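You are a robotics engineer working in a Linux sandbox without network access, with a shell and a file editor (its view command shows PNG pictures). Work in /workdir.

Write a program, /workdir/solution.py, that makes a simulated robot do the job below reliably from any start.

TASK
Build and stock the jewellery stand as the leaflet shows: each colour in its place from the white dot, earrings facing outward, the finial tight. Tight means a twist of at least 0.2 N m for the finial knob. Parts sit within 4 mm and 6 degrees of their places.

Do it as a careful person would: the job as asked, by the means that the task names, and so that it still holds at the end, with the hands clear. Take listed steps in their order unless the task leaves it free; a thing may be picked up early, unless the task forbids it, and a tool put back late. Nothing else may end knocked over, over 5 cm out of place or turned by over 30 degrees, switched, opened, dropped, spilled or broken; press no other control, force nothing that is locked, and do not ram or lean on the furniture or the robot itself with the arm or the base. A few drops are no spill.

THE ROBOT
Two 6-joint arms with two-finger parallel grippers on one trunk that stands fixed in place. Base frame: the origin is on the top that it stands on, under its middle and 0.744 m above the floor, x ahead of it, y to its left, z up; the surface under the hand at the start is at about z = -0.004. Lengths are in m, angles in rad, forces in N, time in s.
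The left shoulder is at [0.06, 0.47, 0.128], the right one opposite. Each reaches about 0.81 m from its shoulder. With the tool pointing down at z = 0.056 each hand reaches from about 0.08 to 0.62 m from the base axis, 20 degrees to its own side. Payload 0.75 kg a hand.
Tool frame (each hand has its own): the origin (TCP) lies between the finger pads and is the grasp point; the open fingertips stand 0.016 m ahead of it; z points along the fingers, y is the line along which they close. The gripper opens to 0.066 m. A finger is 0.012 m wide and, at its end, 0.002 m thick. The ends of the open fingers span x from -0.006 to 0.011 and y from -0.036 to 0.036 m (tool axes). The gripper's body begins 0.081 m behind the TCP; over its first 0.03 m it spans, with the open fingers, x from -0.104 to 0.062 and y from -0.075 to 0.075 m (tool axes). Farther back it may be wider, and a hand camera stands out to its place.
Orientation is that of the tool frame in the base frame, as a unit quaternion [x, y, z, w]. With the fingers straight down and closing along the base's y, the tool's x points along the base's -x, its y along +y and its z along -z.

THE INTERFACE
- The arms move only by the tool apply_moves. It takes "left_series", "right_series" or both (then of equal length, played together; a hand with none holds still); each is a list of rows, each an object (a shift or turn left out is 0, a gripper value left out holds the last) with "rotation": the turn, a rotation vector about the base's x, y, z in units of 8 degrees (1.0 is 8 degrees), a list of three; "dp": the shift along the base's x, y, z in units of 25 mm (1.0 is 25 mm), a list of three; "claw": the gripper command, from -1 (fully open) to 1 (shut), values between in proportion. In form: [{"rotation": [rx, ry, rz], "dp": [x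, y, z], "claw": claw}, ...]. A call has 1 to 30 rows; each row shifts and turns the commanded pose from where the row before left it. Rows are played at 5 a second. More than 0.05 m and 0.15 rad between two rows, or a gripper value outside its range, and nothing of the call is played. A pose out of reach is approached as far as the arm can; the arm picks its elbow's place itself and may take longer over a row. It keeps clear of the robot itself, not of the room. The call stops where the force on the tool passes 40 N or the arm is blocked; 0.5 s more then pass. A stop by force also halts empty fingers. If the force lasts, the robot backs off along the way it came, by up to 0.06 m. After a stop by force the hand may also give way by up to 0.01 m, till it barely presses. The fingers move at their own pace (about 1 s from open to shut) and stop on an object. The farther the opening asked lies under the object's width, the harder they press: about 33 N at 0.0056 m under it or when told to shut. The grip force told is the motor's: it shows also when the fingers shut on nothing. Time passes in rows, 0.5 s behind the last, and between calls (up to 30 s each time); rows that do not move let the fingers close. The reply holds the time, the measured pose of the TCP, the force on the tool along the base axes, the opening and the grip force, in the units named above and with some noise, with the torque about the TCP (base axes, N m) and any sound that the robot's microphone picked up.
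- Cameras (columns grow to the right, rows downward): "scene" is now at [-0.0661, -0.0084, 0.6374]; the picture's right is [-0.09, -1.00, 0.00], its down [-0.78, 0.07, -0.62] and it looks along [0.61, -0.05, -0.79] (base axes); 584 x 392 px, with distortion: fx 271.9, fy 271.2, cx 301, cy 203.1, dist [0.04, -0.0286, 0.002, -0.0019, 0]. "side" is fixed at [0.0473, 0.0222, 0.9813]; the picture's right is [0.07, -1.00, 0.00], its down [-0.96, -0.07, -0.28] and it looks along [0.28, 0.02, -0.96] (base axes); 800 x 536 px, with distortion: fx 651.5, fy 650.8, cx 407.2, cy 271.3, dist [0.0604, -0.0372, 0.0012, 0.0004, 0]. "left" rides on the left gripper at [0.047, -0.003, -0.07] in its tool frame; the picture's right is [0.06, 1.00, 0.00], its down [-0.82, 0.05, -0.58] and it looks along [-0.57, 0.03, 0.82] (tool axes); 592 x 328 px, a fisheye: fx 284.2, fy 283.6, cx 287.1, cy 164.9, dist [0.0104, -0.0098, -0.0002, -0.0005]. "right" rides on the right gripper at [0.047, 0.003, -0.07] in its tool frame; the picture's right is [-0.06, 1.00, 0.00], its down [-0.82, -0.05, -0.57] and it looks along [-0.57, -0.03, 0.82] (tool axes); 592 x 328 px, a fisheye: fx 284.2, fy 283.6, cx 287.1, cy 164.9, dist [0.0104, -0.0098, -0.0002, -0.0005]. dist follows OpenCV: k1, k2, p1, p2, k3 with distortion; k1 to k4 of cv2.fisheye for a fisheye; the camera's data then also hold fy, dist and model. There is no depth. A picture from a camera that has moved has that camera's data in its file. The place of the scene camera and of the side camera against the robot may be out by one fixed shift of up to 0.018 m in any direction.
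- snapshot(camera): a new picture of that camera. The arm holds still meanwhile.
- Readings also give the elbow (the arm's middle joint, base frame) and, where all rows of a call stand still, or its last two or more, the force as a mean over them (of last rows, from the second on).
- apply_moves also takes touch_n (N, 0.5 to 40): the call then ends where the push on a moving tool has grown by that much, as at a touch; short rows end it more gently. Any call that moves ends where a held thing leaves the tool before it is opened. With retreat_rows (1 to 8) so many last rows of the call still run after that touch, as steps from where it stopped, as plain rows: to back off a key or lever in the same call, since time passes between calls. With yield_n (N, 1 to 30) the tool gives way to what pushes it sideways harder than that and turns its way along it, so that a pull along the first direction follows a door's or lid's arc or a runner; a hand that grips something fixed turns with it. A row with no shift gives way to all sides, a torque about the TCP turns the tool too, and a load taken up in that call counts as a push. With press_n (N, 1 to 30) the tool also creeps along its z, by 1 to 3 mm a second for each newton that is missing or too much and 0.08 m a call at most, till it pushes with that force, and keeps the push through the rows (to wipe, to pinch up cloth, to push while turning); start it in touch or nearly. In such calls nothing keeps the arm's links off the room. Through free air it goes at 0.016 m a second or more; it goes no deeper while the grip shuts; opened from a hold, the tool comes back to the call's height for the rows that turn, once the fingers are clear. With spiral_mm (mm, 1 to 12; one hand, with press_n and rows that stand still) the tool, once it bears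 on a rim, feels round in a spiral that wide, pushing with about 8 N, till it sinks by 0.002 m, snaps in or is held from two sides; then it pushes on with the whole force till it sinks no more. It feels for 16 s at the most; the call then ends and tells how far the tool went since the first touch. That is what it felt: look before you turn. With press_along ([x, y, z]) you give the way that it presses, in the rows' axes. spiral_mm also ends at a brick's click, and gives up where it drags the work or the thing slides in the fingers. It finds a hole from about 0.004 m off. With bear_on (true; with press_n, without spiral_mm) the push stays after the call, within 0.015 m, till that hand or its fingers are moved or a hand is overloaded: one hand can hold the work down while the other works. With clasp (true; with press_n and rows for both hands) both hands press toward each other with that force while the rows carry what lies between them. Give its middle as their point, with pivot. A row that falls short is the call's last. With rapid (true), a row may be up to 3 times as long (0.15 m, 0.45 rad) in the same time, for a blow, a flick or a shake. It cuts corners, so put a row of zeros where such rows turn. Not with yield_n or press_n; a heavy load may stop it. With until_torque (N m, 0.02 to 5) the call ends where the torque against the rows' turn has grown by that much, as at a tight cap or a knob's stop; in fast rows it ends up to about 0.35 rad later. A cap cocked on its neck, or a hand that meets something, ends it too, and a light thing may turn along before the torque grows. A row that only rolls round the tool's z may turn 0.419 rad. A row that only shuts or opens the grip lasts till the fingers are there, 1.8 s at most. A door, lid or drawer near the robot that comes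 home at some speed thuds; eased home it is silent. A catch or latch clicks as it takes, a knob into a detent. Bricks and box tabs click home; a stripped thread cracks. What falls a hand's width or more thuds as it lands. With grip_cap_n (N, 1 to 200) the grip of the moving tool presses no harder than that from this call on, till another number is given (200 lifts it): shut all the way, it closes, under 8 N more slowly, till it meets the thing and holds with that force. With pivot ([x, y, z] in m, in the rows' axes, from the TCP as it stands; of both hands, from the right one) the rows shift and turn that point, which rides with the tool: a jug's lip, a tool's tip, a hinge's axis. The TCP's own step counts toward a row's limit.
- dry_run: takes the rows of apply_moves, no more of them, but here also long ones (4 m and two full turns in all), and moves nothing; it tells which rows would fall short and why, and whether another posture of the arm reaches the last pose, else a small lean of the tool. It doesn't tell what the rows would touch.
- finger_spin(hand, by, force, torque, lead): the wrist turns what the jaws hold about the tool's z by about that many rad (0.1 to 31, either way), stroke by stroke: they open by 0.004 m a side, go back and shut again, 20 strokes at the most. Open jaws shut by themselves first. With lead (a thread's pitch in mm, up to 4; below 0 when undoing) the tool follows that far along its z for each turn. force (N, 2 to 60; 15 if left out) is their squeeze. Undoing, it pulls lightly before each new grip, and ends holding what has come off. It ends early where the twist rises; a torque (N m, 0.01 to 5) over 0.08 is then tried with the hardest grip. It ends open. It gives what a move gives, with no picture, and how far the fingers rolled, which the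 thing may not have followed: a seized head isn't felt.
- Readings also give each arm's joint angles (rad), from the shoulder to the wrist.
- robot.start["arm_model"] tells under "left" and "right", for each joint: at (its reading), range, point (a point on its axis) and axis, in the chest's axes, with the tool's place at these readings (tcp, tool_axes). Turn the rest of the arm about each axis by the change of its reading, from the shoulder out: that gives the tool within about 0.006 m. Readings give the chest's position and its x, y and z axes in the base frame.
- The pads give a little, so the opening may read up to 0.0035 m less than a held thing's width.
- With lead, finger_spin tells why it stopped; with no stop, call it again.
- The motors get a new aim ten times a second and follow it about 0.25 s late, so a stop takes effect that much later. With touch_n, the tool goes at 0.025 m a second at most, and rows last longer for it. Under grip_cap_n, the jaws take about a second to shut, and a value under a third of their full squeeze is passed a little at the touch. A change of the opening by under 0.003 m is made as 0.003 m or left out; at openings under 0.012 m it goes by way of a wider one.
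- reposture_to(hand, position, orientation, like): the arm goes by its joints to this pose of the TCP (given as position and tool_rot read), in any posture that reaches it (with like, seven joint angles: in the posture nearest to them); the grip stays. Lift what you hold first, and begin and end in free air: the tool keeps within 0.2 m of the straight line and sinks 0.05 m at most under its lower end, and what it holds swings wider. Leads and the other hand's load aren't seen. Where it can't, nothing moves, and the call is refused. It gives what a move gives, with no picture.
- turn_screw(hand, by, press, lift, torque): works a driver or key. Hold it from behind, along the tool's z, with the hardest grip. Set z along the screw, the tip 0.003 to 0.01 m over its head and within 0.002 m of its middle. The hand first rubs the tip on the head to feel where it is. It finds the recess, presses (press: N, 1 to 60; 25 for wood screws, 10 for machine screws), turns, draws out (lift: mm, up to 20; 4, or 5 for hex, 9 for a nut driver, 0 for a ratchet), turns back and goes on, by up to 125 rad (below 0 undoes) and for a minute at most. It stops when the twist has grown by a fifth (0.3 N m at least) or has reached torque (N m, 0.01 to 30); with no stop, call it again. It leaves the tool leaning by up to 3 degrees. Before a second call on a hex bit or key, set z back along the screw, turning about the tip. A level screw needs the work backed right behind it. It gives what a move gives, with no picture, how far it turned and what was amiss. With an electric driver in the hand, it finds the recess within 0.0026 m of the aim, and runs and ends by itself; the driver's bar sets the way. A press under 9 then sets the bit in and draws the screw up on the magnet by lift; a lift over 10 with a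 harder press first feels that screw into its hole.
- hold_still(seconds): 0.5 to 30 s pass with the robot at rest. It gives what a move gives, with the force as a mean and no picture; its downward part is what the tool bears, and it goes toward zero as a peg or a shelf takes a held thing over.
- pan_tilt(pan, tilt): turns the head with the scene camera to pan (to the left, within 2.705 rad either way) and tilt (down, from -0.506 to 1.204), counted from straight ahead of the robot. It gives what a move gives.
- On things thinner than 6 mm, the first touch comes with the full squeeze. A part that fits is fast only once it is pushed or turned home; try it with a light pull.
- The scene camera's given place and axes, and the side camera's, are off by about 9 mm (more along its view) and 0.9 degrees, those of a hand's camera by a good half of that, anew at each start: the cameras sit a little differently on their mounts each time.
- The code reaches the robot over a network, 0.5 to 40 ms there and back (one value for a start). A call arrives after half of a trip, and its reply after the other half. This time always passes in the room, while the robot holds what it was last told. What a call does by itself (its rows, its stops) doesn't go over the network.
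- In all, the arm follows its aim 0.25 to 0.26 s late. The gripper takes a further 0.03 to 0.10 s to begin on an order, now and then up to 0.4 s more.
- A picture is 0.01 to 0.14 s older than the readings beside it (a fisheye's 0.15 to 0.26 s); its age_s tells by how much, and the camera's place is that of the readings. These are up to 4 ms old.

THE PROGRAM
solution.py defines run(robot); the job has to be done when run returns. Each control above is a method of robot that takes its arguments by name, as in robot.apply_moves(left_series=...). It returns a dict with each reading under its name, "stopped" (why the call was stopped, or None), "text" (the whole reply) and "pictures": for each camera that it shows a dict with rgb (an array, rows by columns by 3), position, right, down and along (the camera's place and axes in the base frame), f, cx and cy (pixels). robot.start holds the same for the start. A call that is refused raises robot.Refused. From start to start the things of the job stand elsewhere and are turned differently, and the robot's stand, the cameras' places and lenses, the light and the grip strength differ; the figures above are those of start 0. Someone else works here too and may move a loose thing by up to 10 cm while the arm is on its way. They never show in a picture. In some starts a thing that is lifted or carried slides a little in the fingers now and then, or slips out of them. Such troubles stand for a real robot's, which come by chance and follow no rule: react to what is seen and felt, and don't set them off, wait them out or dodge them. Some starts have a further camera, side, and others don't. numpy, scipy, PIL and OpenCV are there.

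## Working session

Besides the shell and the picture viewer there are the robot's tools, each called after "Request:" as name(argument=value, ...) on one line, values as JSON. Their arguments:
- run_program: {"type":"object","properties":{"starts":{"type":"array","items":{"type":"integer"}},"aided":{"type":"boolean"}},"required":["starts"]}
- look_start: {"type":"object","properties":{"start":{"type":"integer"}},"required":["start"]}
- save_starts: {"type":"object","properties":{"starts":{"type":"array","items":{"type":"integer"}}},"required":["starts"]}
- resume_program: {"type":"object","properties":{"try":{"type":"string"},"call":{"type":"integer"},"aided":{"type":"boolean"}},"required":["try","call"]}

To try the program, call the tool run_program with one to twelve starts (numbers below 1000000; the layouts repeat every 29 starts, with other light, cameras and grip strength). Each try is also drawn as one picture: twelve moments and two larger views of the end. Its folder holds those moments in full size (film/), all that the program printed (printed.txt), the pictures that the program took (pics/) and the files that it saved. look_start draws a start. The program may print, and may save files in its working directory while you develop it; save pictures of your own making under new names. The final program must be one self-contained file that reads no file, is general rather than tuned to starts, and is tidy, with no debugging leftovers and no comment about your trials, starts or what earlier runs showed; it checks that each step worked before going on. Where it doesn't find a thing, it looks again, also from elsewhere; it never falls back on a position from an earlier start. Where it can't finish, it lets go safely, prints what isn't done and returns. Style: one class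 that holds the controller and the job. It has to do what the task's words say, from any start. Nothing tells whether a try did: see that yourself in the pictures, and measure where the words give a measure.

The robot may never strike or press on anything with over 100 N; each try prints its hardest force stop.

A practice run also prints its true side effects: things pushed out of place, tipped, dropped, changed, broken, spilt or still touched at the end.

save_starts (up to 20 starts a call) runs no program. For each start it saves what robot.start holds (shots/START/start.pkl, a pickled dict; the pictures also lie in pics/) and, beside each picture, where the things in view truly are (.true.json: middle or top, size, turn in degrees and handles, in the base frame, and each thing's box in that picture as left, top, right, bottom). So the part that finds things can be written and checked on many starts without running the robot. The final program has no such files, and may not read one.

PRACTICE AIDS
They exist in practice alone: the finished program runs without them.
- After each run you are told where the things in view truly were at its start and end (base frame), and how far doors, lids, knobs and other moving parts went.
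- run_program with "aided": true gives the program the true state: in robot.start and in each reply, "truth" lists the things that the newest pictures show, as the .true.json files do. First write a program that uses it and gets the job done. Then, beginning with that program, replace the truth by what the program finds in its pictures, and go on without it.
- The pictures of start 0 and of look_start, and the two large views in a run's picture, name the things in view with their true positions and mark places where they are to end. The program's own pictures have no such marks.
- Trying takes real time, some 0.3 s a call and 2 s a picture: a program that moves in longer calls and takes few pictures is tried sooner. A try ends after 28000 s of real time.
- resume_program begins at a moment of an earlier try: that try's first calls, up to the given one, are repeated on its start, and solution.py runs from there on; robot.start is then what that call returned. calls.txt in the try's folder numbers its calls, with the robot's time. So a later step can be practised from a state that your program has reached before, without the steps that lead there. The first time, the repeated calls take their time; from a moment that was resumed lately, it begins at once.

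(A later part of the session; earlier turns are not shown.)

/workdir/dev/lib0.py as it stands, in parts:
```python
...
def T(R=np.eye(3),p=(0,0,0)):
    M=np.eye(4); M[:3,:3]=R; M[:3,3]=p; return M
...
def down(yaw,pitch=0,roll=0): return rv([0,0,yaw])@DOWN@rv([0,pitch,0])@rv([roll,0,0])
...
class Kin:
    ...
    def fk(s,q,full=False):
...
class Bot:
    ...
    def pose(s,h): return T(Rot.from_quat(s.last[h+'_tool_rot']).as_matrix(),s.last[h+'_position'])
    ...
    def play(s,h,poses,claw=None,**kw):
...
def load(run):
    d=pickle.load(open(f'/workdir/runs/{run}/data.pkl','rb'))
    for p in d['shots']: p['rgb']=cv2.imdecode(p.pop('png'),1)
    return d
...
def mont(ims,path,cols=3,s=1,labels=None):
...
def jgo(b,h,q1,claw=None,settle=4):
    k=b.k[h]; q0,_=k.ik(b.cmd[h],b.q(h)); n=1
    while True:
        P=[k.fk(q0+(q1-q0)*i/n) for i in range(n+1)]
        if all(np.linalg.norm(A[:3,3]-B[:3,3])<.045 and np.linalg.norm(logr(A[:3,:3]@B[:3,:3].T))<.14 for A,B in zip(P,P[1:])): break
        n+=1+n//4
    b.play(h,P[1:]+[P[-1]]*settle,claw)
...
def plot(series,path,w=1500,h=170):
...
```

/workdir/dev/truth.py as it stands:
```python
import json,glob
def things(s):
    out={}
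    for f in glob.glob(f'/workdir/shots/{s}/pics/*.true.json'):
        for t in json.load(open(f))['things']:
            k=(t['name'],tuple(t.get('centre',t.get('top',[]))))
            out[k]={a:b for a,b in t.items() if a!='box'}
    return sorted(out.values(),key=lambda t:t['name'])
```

View /tmp/v/a.png

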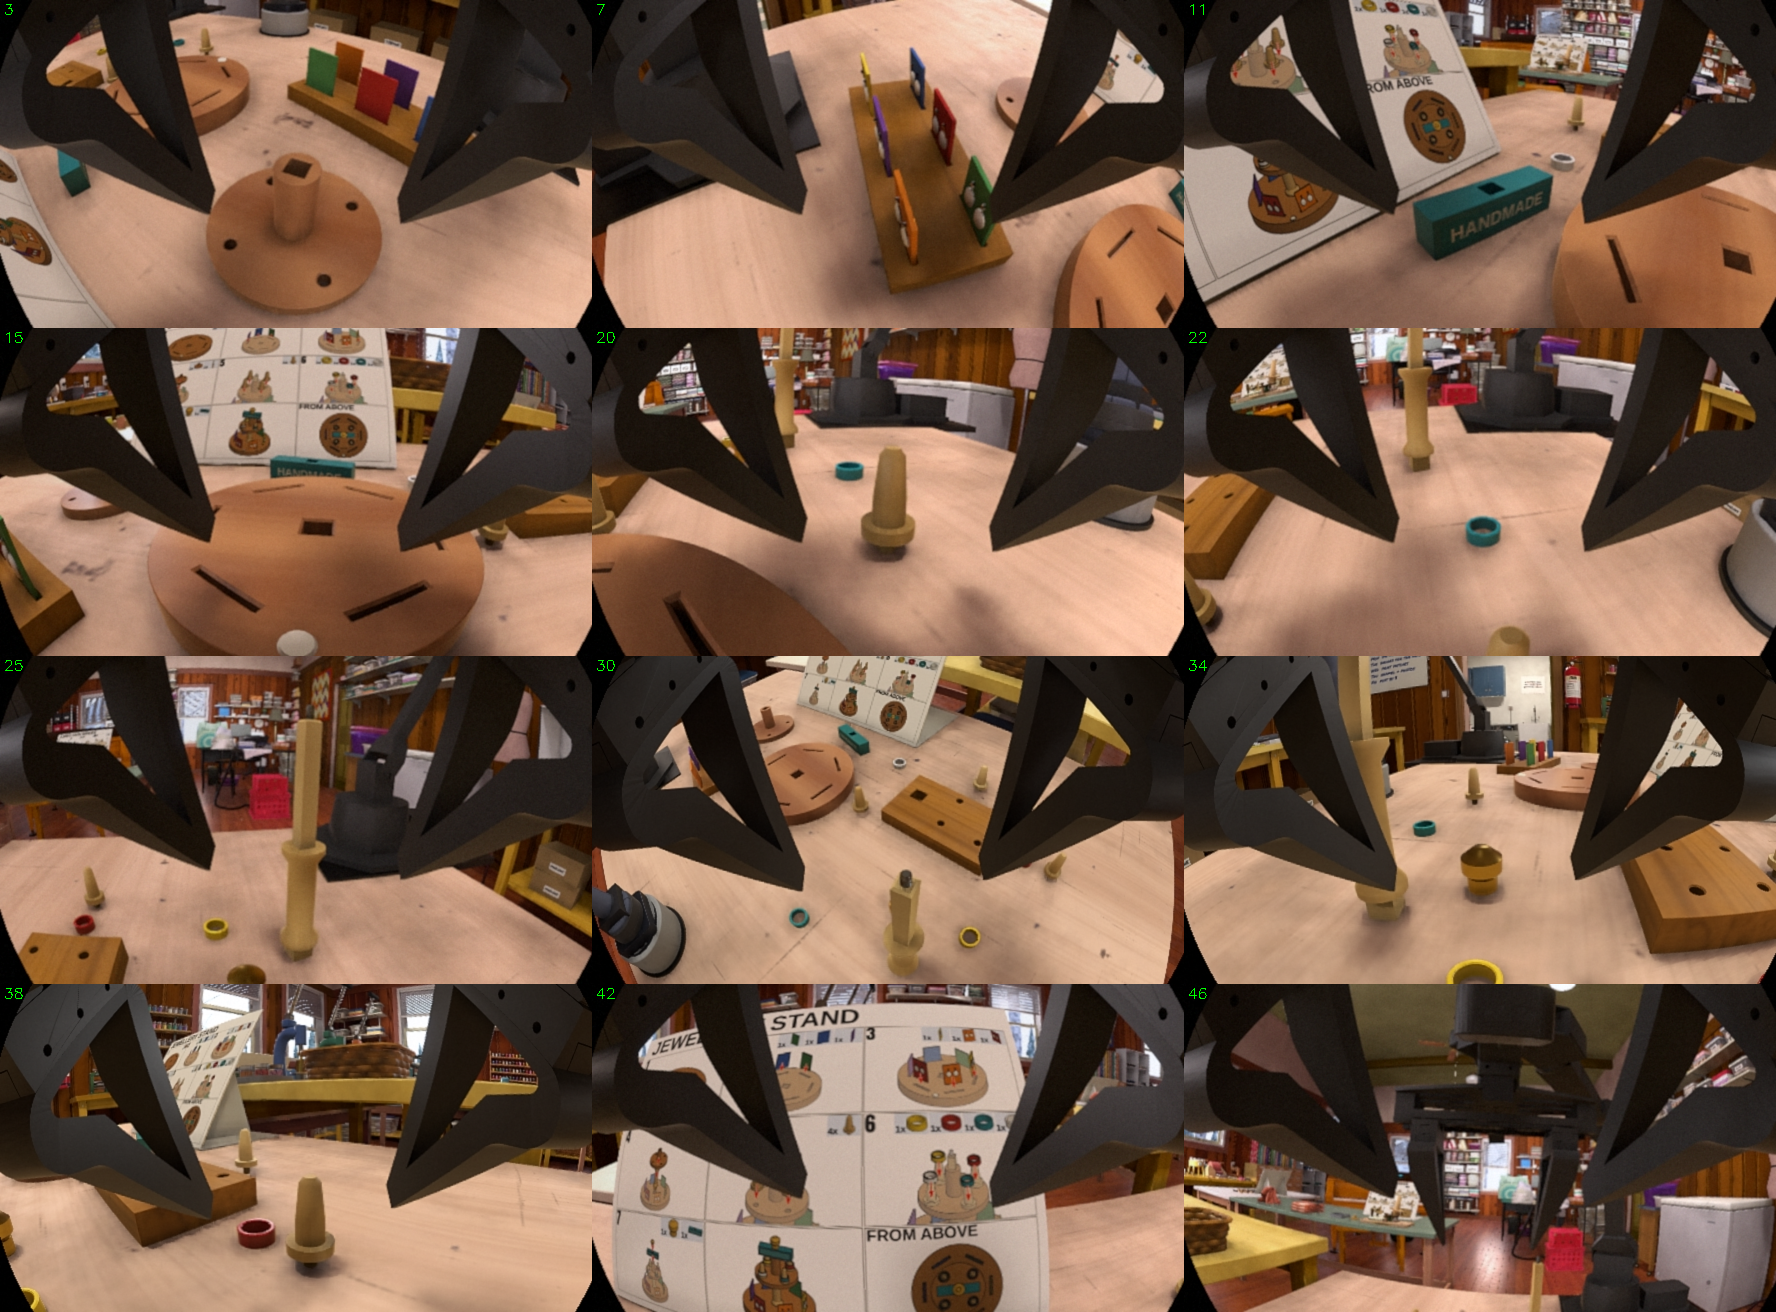

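View /tmp/v/b.png

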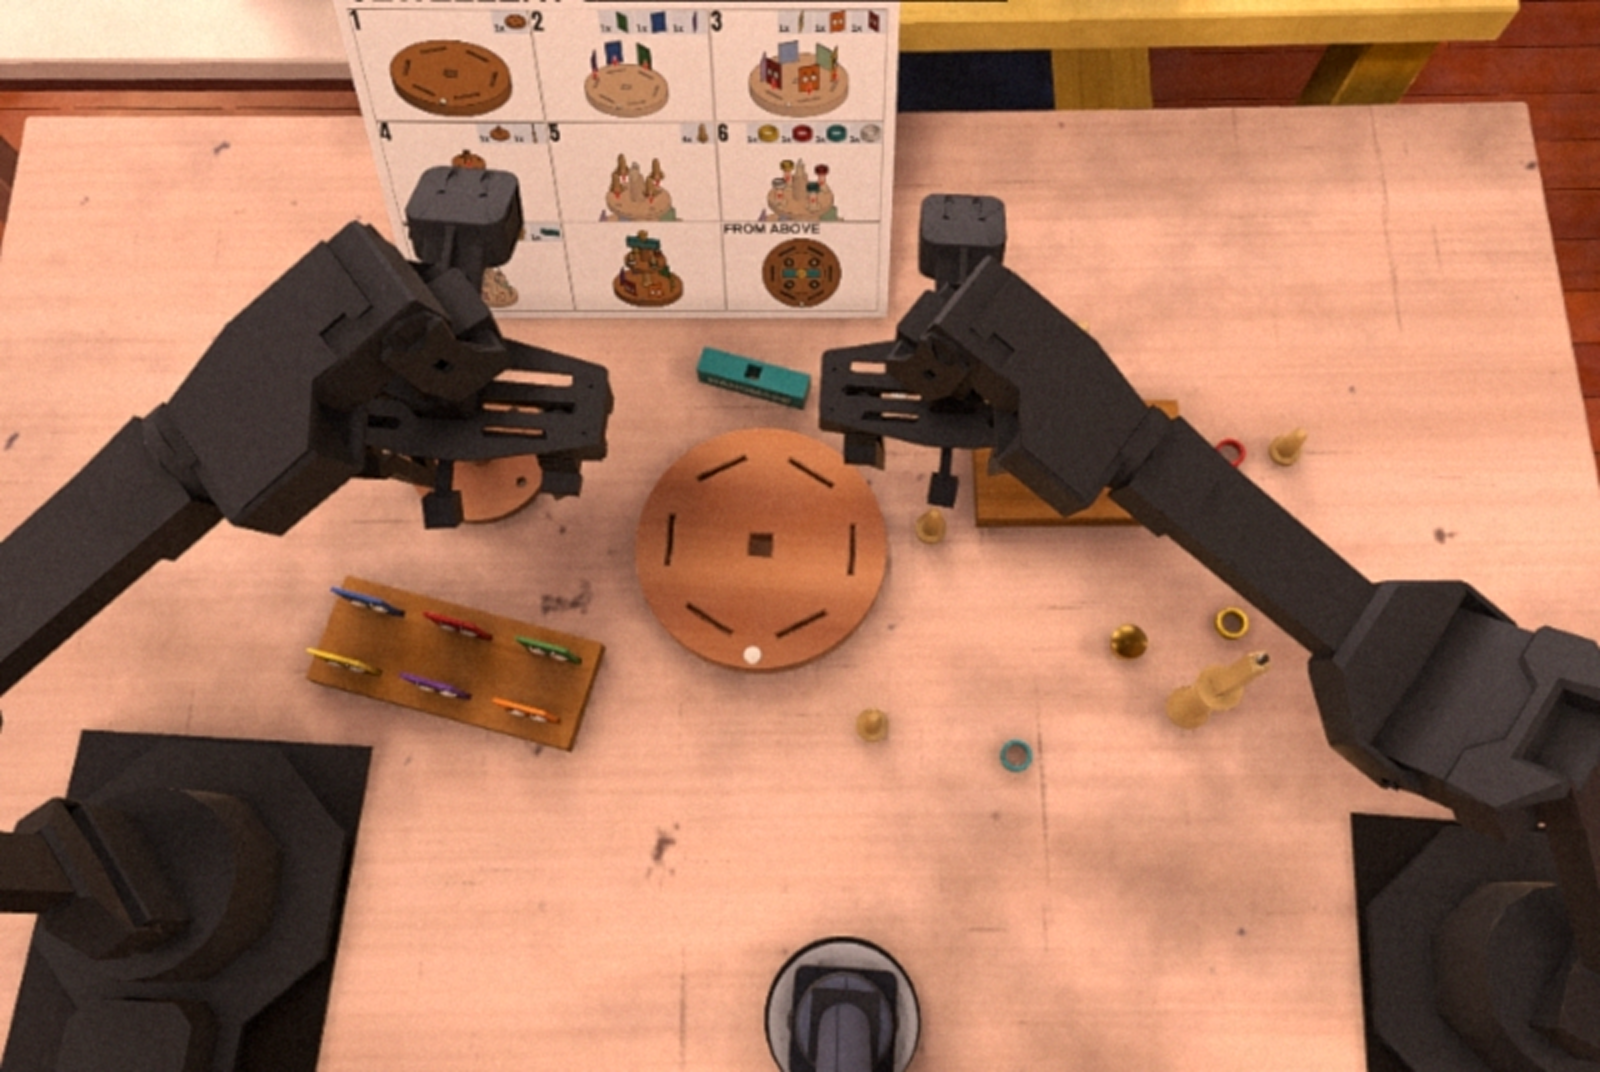

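```bash
cd /workdir/dev; cat > /tmp/a.py <<'E'
import sys; sys.path.insert(0,'/workdir/dev')
from lib0 import *
d=load('005_start0')
S=d['shots']
print([(i,p['cam'][0],p['tag']) for i,p in enumerate(S) if 'base' not in str(p['tag'])][:40])
r=S[5]['read']; print({k:v for k,v in r.items() if k.startswith('left')})
idx=[i for i,p in enumerate(S) if 'claw' in str(p['tag'])]
print([(i,S[i]['read'][S[i]['cam']+'_opening']) for i in idx])
mont([S[i]['rgb'][::-1,::-1] for i in idx[:6]],'/tmp/v/a.png',3,1,labels=idx)
E
python /tmp/a.py
```

```text
[(0, 's', 'clear'), (1, 's', 'clear'), (38, 'l', 'claw'), (39, 'l', 'claw'), (40, 'l', 'claw'), (77, 'r', 'claw'), (78, 'r', 'claw'), (79, 'r', 'claw')]
{'left_position': [0.343, 0.0853, 0.2274], 'left_tool_rot': [0.912, 0.388, 0.115, -0.072], 'left_wrist_force': [0.2, -0.4, -3.0], 'left_mean force': [0.08, 0.26, -2.94], 'left_moment': [-0.2, -0.06, -0.08], 'left_opening': 0.0659, 'left_gripper_force': 0.1, 'left_joint angles': [1.04, 0.536, 0.0, 0.822, -0.262, 1.89, -1.367], 'left_elbow': [0.1633, 0.2939, 0.356], "left joints allow a turn about the tool's z of": [1.571, -4.363]}
[(38, 0.0), (39, 0.0331), (40, 0.0659), (77, 0.0), (78, 0.0331), (79, 0.0659)]
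```

View /tmp/v/a.png

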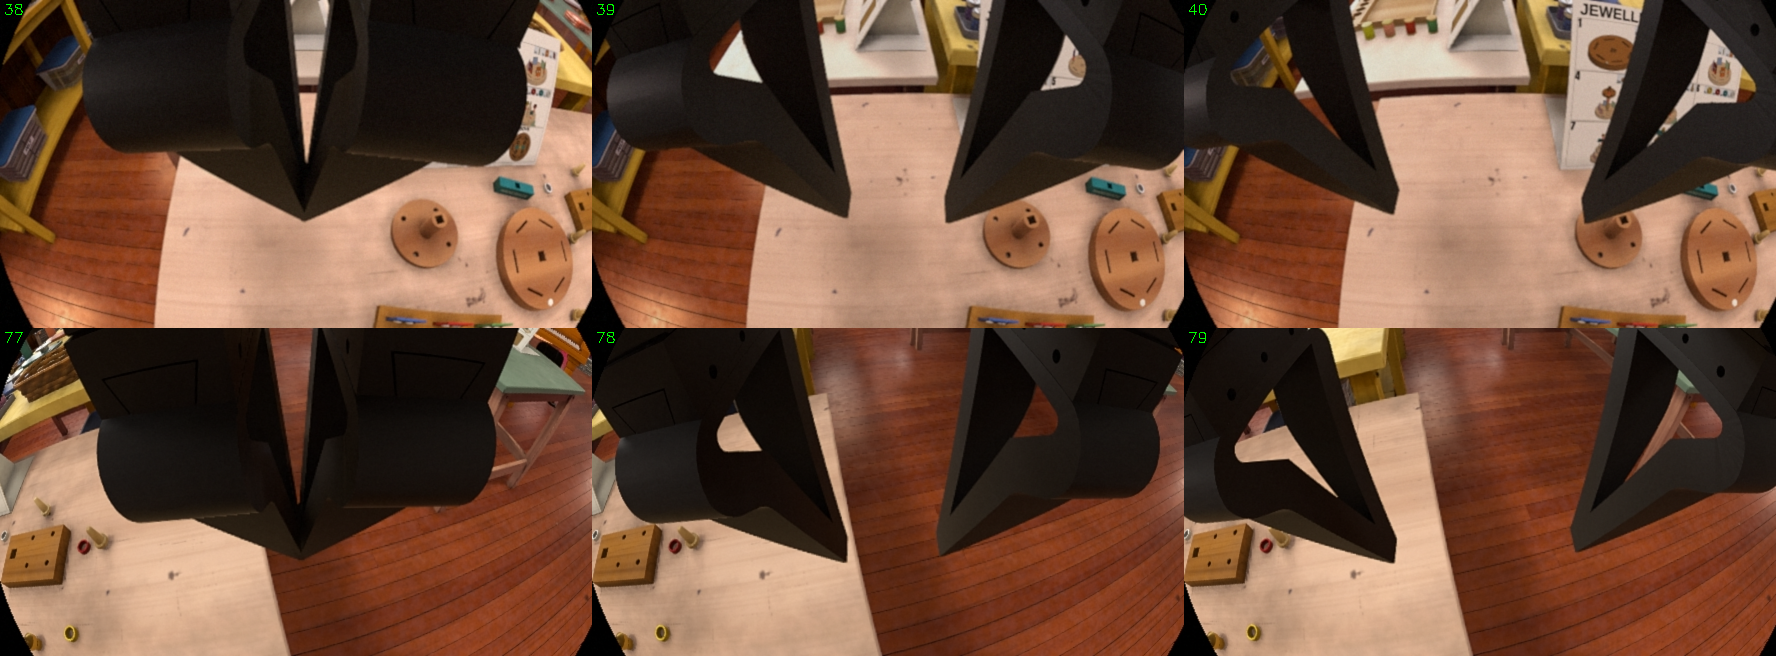

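```bash
cd /workdir/dev; cat > k0.py <<'E'
import numpy as np, cv2
from scipy.spatial.transform import Rotation
UPPER, CRANK, FORE, HAND = 0.30594, 0.1974, 0.3, 0.1998
def rot(v):
    v = np.asarray(v, float)
    return Rotation.from_rotvec(v.reshape(-1, 3)).as_matrix().reshape(v.shape + (3,))
def frame(p=(0,0,0), R=np.eye(3)):
    p = np.asarray(p, float)
    M = np.zeros(np.broadcast_shapes(p.shape[:-1], R.shape[:-2]) + (4, 4))
    M[..., :3, :3], M[..., :3, 3], M[..., 3, 3] = R, p, 1
    return M
def turn(axis, a):
    a = np.asarray(a, float)
    i, j = (axis + 1) % 3, (axis + 2) % 3
    M = np.zeros(a.shape + (4, 4)) + np.eye(4)
    M[..., i, i] = M[..., j, j] = np.cos(a)
    M[..., j, i], M[..., i, j] = np.sin(a), -np.sin(a)
    return M
def links(sh, q):
    q = np.moveaxis(np.asarray(q, float), -1, 0)
    a = frame(sh) @ turn(2, q[0])
    b = a @ turn(1, q[1] + CRANK)
    c = b @ frame((0, 0, UPPER)) @ turn(1, q[2] - CRANK)
    d = c @ frame((0, 0, FORE)) @ turn(2, q[3])
    e = d @ turn(1, q[4])
    return np.stack([a, b, c, d, e, e @ frame((0, 0, HAND)) @ turn(2, q[5])])
def joints(sh, M):
    w = M[..., :3, 3] - HAND * M[..., :3, 2] - sh
    d = np.linalg.norm(w, axis=-1)
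    a = np.arccos(w[..., 2] / d)
    u = a - np.arccos(np.clip((UPPER**2 + d*d - FORE**2) / (2*UPPER*d), -1, 1)) - CRANK
    f = a + np.arccos(np.clip((FORE**2 + d*d - UPPER**2) / (2*FORE*d), -1, 1))
    y = np.arctan2(w[..., 1], w[..., 0])
    R = turn(1, -f) @ turn(2, -y) @ M
    return np.stack([y, u, f - u, np.arctan2(R[..., 1, 2], R[..., 0, 2]), np.arccos(np.clip(R[..., 2, 2], -1, 1)), np.arctan2(R[..., 2, 1], -R[..., 2, 0])], -1)
E
cat > ../solution.py <<'E'
import sys; sys.path.insert(0,'/workdir/dev')
from lib0 import *
import k0
def run(robot):
    b=Bot(robot); h='left'; k=b.k[h]; sg=np.array([-1,1,1,-1,1,-1]); sh=np.array([.06,.47,.128])
    q0=k0.joints(sh,T(down(0.3),[.33,.15,.2]))*sg
    print(k.fk(q0).round(4))
    jgo(b,h,q0); out={}; rng=np.random.default_rng(0)
    side=np.array([.03,0,.06,.05,-.1,.08]); up=np.array([0,-.09,0,0,0,0])
    pats={'all3':[(.5,.5),(1,1),(1,1),(.66,.66),(.33,.33),(0,0),(0,0)],
          'seq':[(0,.6),(1,1),(1,1),(.5,1),(0,1),(0,.66),(0,.33),(0,0),(0,0)],
          'ease':[(.5,.5),(1,1),(1,1),(.5,.6),(.2,.3),(.07,.15),(0,.05),(0,0),(0,0)],
          'uponly':[(0,.5),(0,1),(0,.66),(0,.33),(0,0),(0,0)]}
    for name,pat in pats.items():
        L=[]
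        for i in range(24):
            d=rng.normal(size=6)*.003*(i>=10)
            b.play(h,[k.fk(q0+d+a*side+c*up) for a,c in pat])
            L.append(np.r_[d,b.q(h)-q0,b.pose(h)[:3,3]-k.fk(q0+d)[:3,3],k.fk(b.q(h),True)[1].T@np.r_[b.last[h+'_wrist_force'],b.last[h+'_moment']],b.last['time']])
        out[name]=np.array(L)
    pickle.dump(out,open('o.pkl','wb'))
E
```

```text
(no output)
```

Request:
run_program(starts=[0], aided=true)

```text
start 0: the program ran to its end; ended at 203 s after 97 calls; force stops 0; side effects: none; picture: runs/010_start0/film.png
truly, at the start (base frame, m): jewellery stand base middle [0.338, 0.083, 0.009], turned -90.0 degrees; stand post middle [0.233, -0.242, 0.094], turned -75.0 degrees; ring tier middle [0.404, 0.314, 0.026], turned -77.0 degrees; header sign middle [0.481, 0.101, 0.009], turned -103.0 degrees; ring cone middle [0.363, -0.048, 0.021], turned 22.0 degrees; resin ring middle [0.485, -0.017, 0.001], turned -90.0 degrees; ring cone middle [0.206, -0.01, 0.021], turned -127.0 degrees; resin ring middle [0.191, -0.118, 0.001], turned 15.0 degrees; ring cone middle [0.526, -0.158, 0.021], turned 12.0 degrees; resin ring middle [0.443, -0.282, 0.001], turned -88.0 degrees; ring cone middle [0.445, -0.323, 0.021], turned -83.0 degrees; resin ring middle [0.303, -0.28, 0.001], turned 171.0 degrees; drop earring card middle [0.255, 0.302, 0.03], turned -101.0 degrees; drop earring card middle [0.195, 0.242, 0.03], turned -101.0 degrees; drop earring card middle [0.223, 0.38, 0.03], turned -101.0 degrees; drop earring card middle [0.241, 0.233, 0.03], turned -101.0 degrees
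truly, at the end (base frame, m): jewellery stand base middle [0.338, 0.083, 0.009], turned -90.0 degrees; stand post middle [0.233, -0.242, 0.094], turned -75.0 degrees; ring tier middle [0.404, 0.314, 0.026], turned -77.0 degrees; header sign middle [0.481, 0.101, 0.009], turned -103.0 degrees; ring cone middle [0.363, -0.048, 0.021], turned 22.0 degrees; resin ring middle [0.485, -0.017, 0.001], turned -90.0 degrees; ring cone middle [0.206, -0.01, 0.021], turned -127.0 degrees; resin ring middle [0.191, -0.118, 0.001], turned 15.0 degrees; ring cone middle [0.526, -0.158, 0.021], turned 12.0 degrees; resin ring middle [0.443, -0.282, 0.001], turned -88.0 degrees; ring cone middle [0.445, -0.323, 0.021], turned -83.0 degrees; resin ring middle [0.303, -0.28, 0.001], turned 171.0 degrees; drop earring card middle [0.255, 0.302, 0.03], turned -101.0 degrees; drop earring card middle [0.195, 0.242, 0.03], turned -101.0 degrees; drop earring card middle [0.223, 0.38, 0.03], turned -101.0 degrees; drop earring card middle [0.241, 0.233, 0.03], turned -101.0 degrees
[[-9.551e-01 -2.963e-01  7.000e-04  3.298e-01]
 [-2.963e-01  9.551e-01  3.000e-04  1.502e-01]
 [-7.000e-04  1.000e-04 -1.000e+00  2.001e-01]
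 [ 0.000e+00  0.000e+00  0.000e+00  1.000e+00]]
```

```bash
cd /workdir/dev; cat > /tmp/a.py <<'E'
import sys,glob; sys.path.insert(0,'/workdir/dev')
from lib0 import *
np.set_printoptions(precision=1,suppress=True,linewidth=200)
o=pickle.load(open(sorted(glob.glob('/workdir/runs/*/o.pkl'))[-1],'rb'))
for n,L in o.items():
    e=(L[:,6:12]-L[:,:6])*1e3
    print(n,'dt',np.diff(L[:,-1]).mean().round(2),'mean lag',e[2:].mean(0),'sd same',e[2:10].std(0),'sd varied',e[10:].std(0),'xyz',L[2:10,12:15].std(0)*1e3,L[10:,12:15].std(0)*1e3)
A=np.vstack(list(o.values()))
plot([('j%d'%j,[(A[:,6+j]-A[:,j])*1e3]) for j in range(6)]+[('xyz',list((A[:,12:15]-A[:,12:15].mean(0)).T*1e3))],'/tmp/v/a.png',1200,110)
E
python /tmp/a.py
```

```text
all3 dt 1.94 mean lag [  6.  -10.4  14.2  -2.1  -7.3   7.6] sd same [1.7 4.  4.6 1.7 3.3 1.6] sd varied [2.3 1.9 3.9 2.2 3.5 3. ] xyz [0.8 0.8 0.7] [0.9 0.6 0.6]
seq dt 2.34 mean lag [ 7.3 -9.7 10.2 -5.1 -2.8  7.7] sd same [2.7 2.7 4.8 1.  3.2 2.1] sd varied [2.1 2.8 4.4 1.6 3.  3.3] xyz [0.5 1.1 0.7] [0.7 0.6 1.2]
ease dt 2.34 mean lag [10.2 -4.1  4.5 -2.8 -1.1  9.6] sd same [1.3 2.5 3.9 1.6 2.7 2.3] sd varied [1.6 4.2 5.5 1.5 3.9 2.3] xyz [0.4 0.7 0.8] [0.7 0.8 0.5]
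uponly dt 1.75 mean lag [11.7 -0.6 -5.8 -1.7  6.4  8.7] sd same [2.1 3.2 3.2 1.  1.7 1.3] sd varied [2.  2.4 3.6 1.2 2.9 3.3] xyz [0.6 0.8 1. ] [0.7 0.8 1. ]
```

View /tmp/v/a.png

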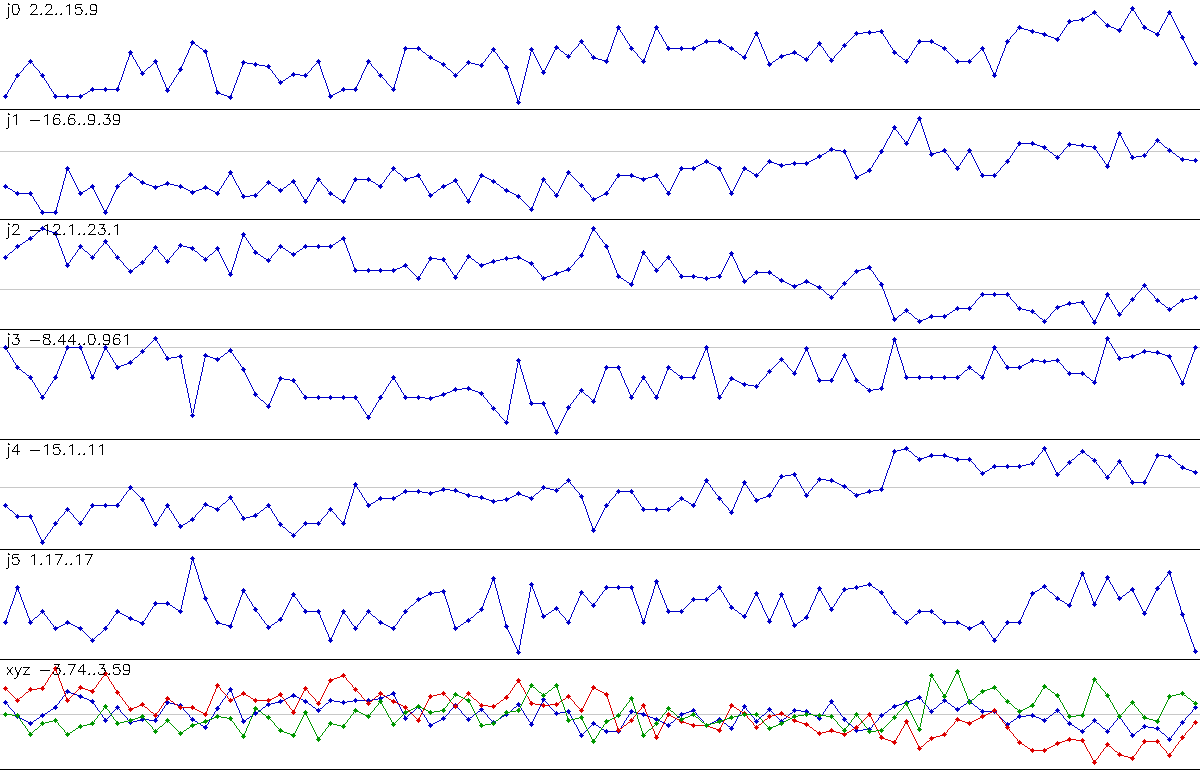

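```bash
cd /workdir/dev
cat > /tmp/a.py <<'E'
import sys; sys.path.insert(0,'/workdir/dev')
from lib0 import *
from truth import things
d=load('006_start0')
S=d['shots']
def c(i,x,y,w,h,s): return cv2.resize(S[i]['rgb'][::-1,::-1][y:y+h,x:x+w],None,fx=s,fy=s,interpolation=cv2.INTER_CUBIC)
mont([c(20,250,110,90,130,4),c(38,265,185,90,130,4),c(34,265,175,60,86,6),c(25,255,170,90,150,3.46),c(22,200,0,90,150,3.46),c(30,270,200,90,128,4),c(3,250,140,90,130,4),c(7,280,160,90,130,4),c(7,350,140,90,130,4),c(11,270,160,90,130,4)],'/tmp/v/a.png',5,1)
# regress sizes
import collections
R=collections.defaultdict(list)
for s in range(29):
    th=things(s); b=[t for t in th if 'base' in t['name']][0]; p=[t for t in th if 'post' in t['name']]
    sc=np.mean([b['size'][0]/.19]+[t['size'][2]/.1944 for t in p])
    for t in th:
        if t['tilt']<5: R[t['name']].append(np.r_[np.array(t['size'])/sc,(t['foot_top_z'][0]-b['foot_top_z'][0])/sc,(t['foot_top_z'][1]-b['foot_top_z'][0])/sc,t['tilt']/1e3])
for k,v in R.items(): print(k,(np.mean(v,0)*1e3).round(2),(np.std(v,0)*1e3).round(2))
E
python /tmp/a.py
```

```text
drop earring card [38.7   5.04 58.17  4.82 63.07  2.  ] [0.28 0.12 0.23 0.39 0.33 0.  ]
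header sign [89.16 21.38 25.2   0.   25.27  0.  ] [0.28 0.29 0.27 0.   0.45 0.  ]
jewellery stand base [190.   190.    25.69   0.    25.62   0.  ] [0.23 0.23 0.31 0.   0.35 0.  ]
resin ring [22.67 22.67  9.75  0.    9.79  0.  ] [0.27 0.27 0.32 0.   0.44 0.  ]
ring cone [24.18 24.18 48.46  0.   48.54  0.  ] [0.28 0.28 0.31 0.   0.49 0.  ]
ring tier [112.46 112.46  60.12   0.    60.05   0.  ] [0.34 0.34 0.24 0.   0.3  0.  ]
stand post [ 31.06  31.06 194.4    0.   194.48   0.  ] [0.26 0.26 0.24 0.   0.46 0.  ]
```

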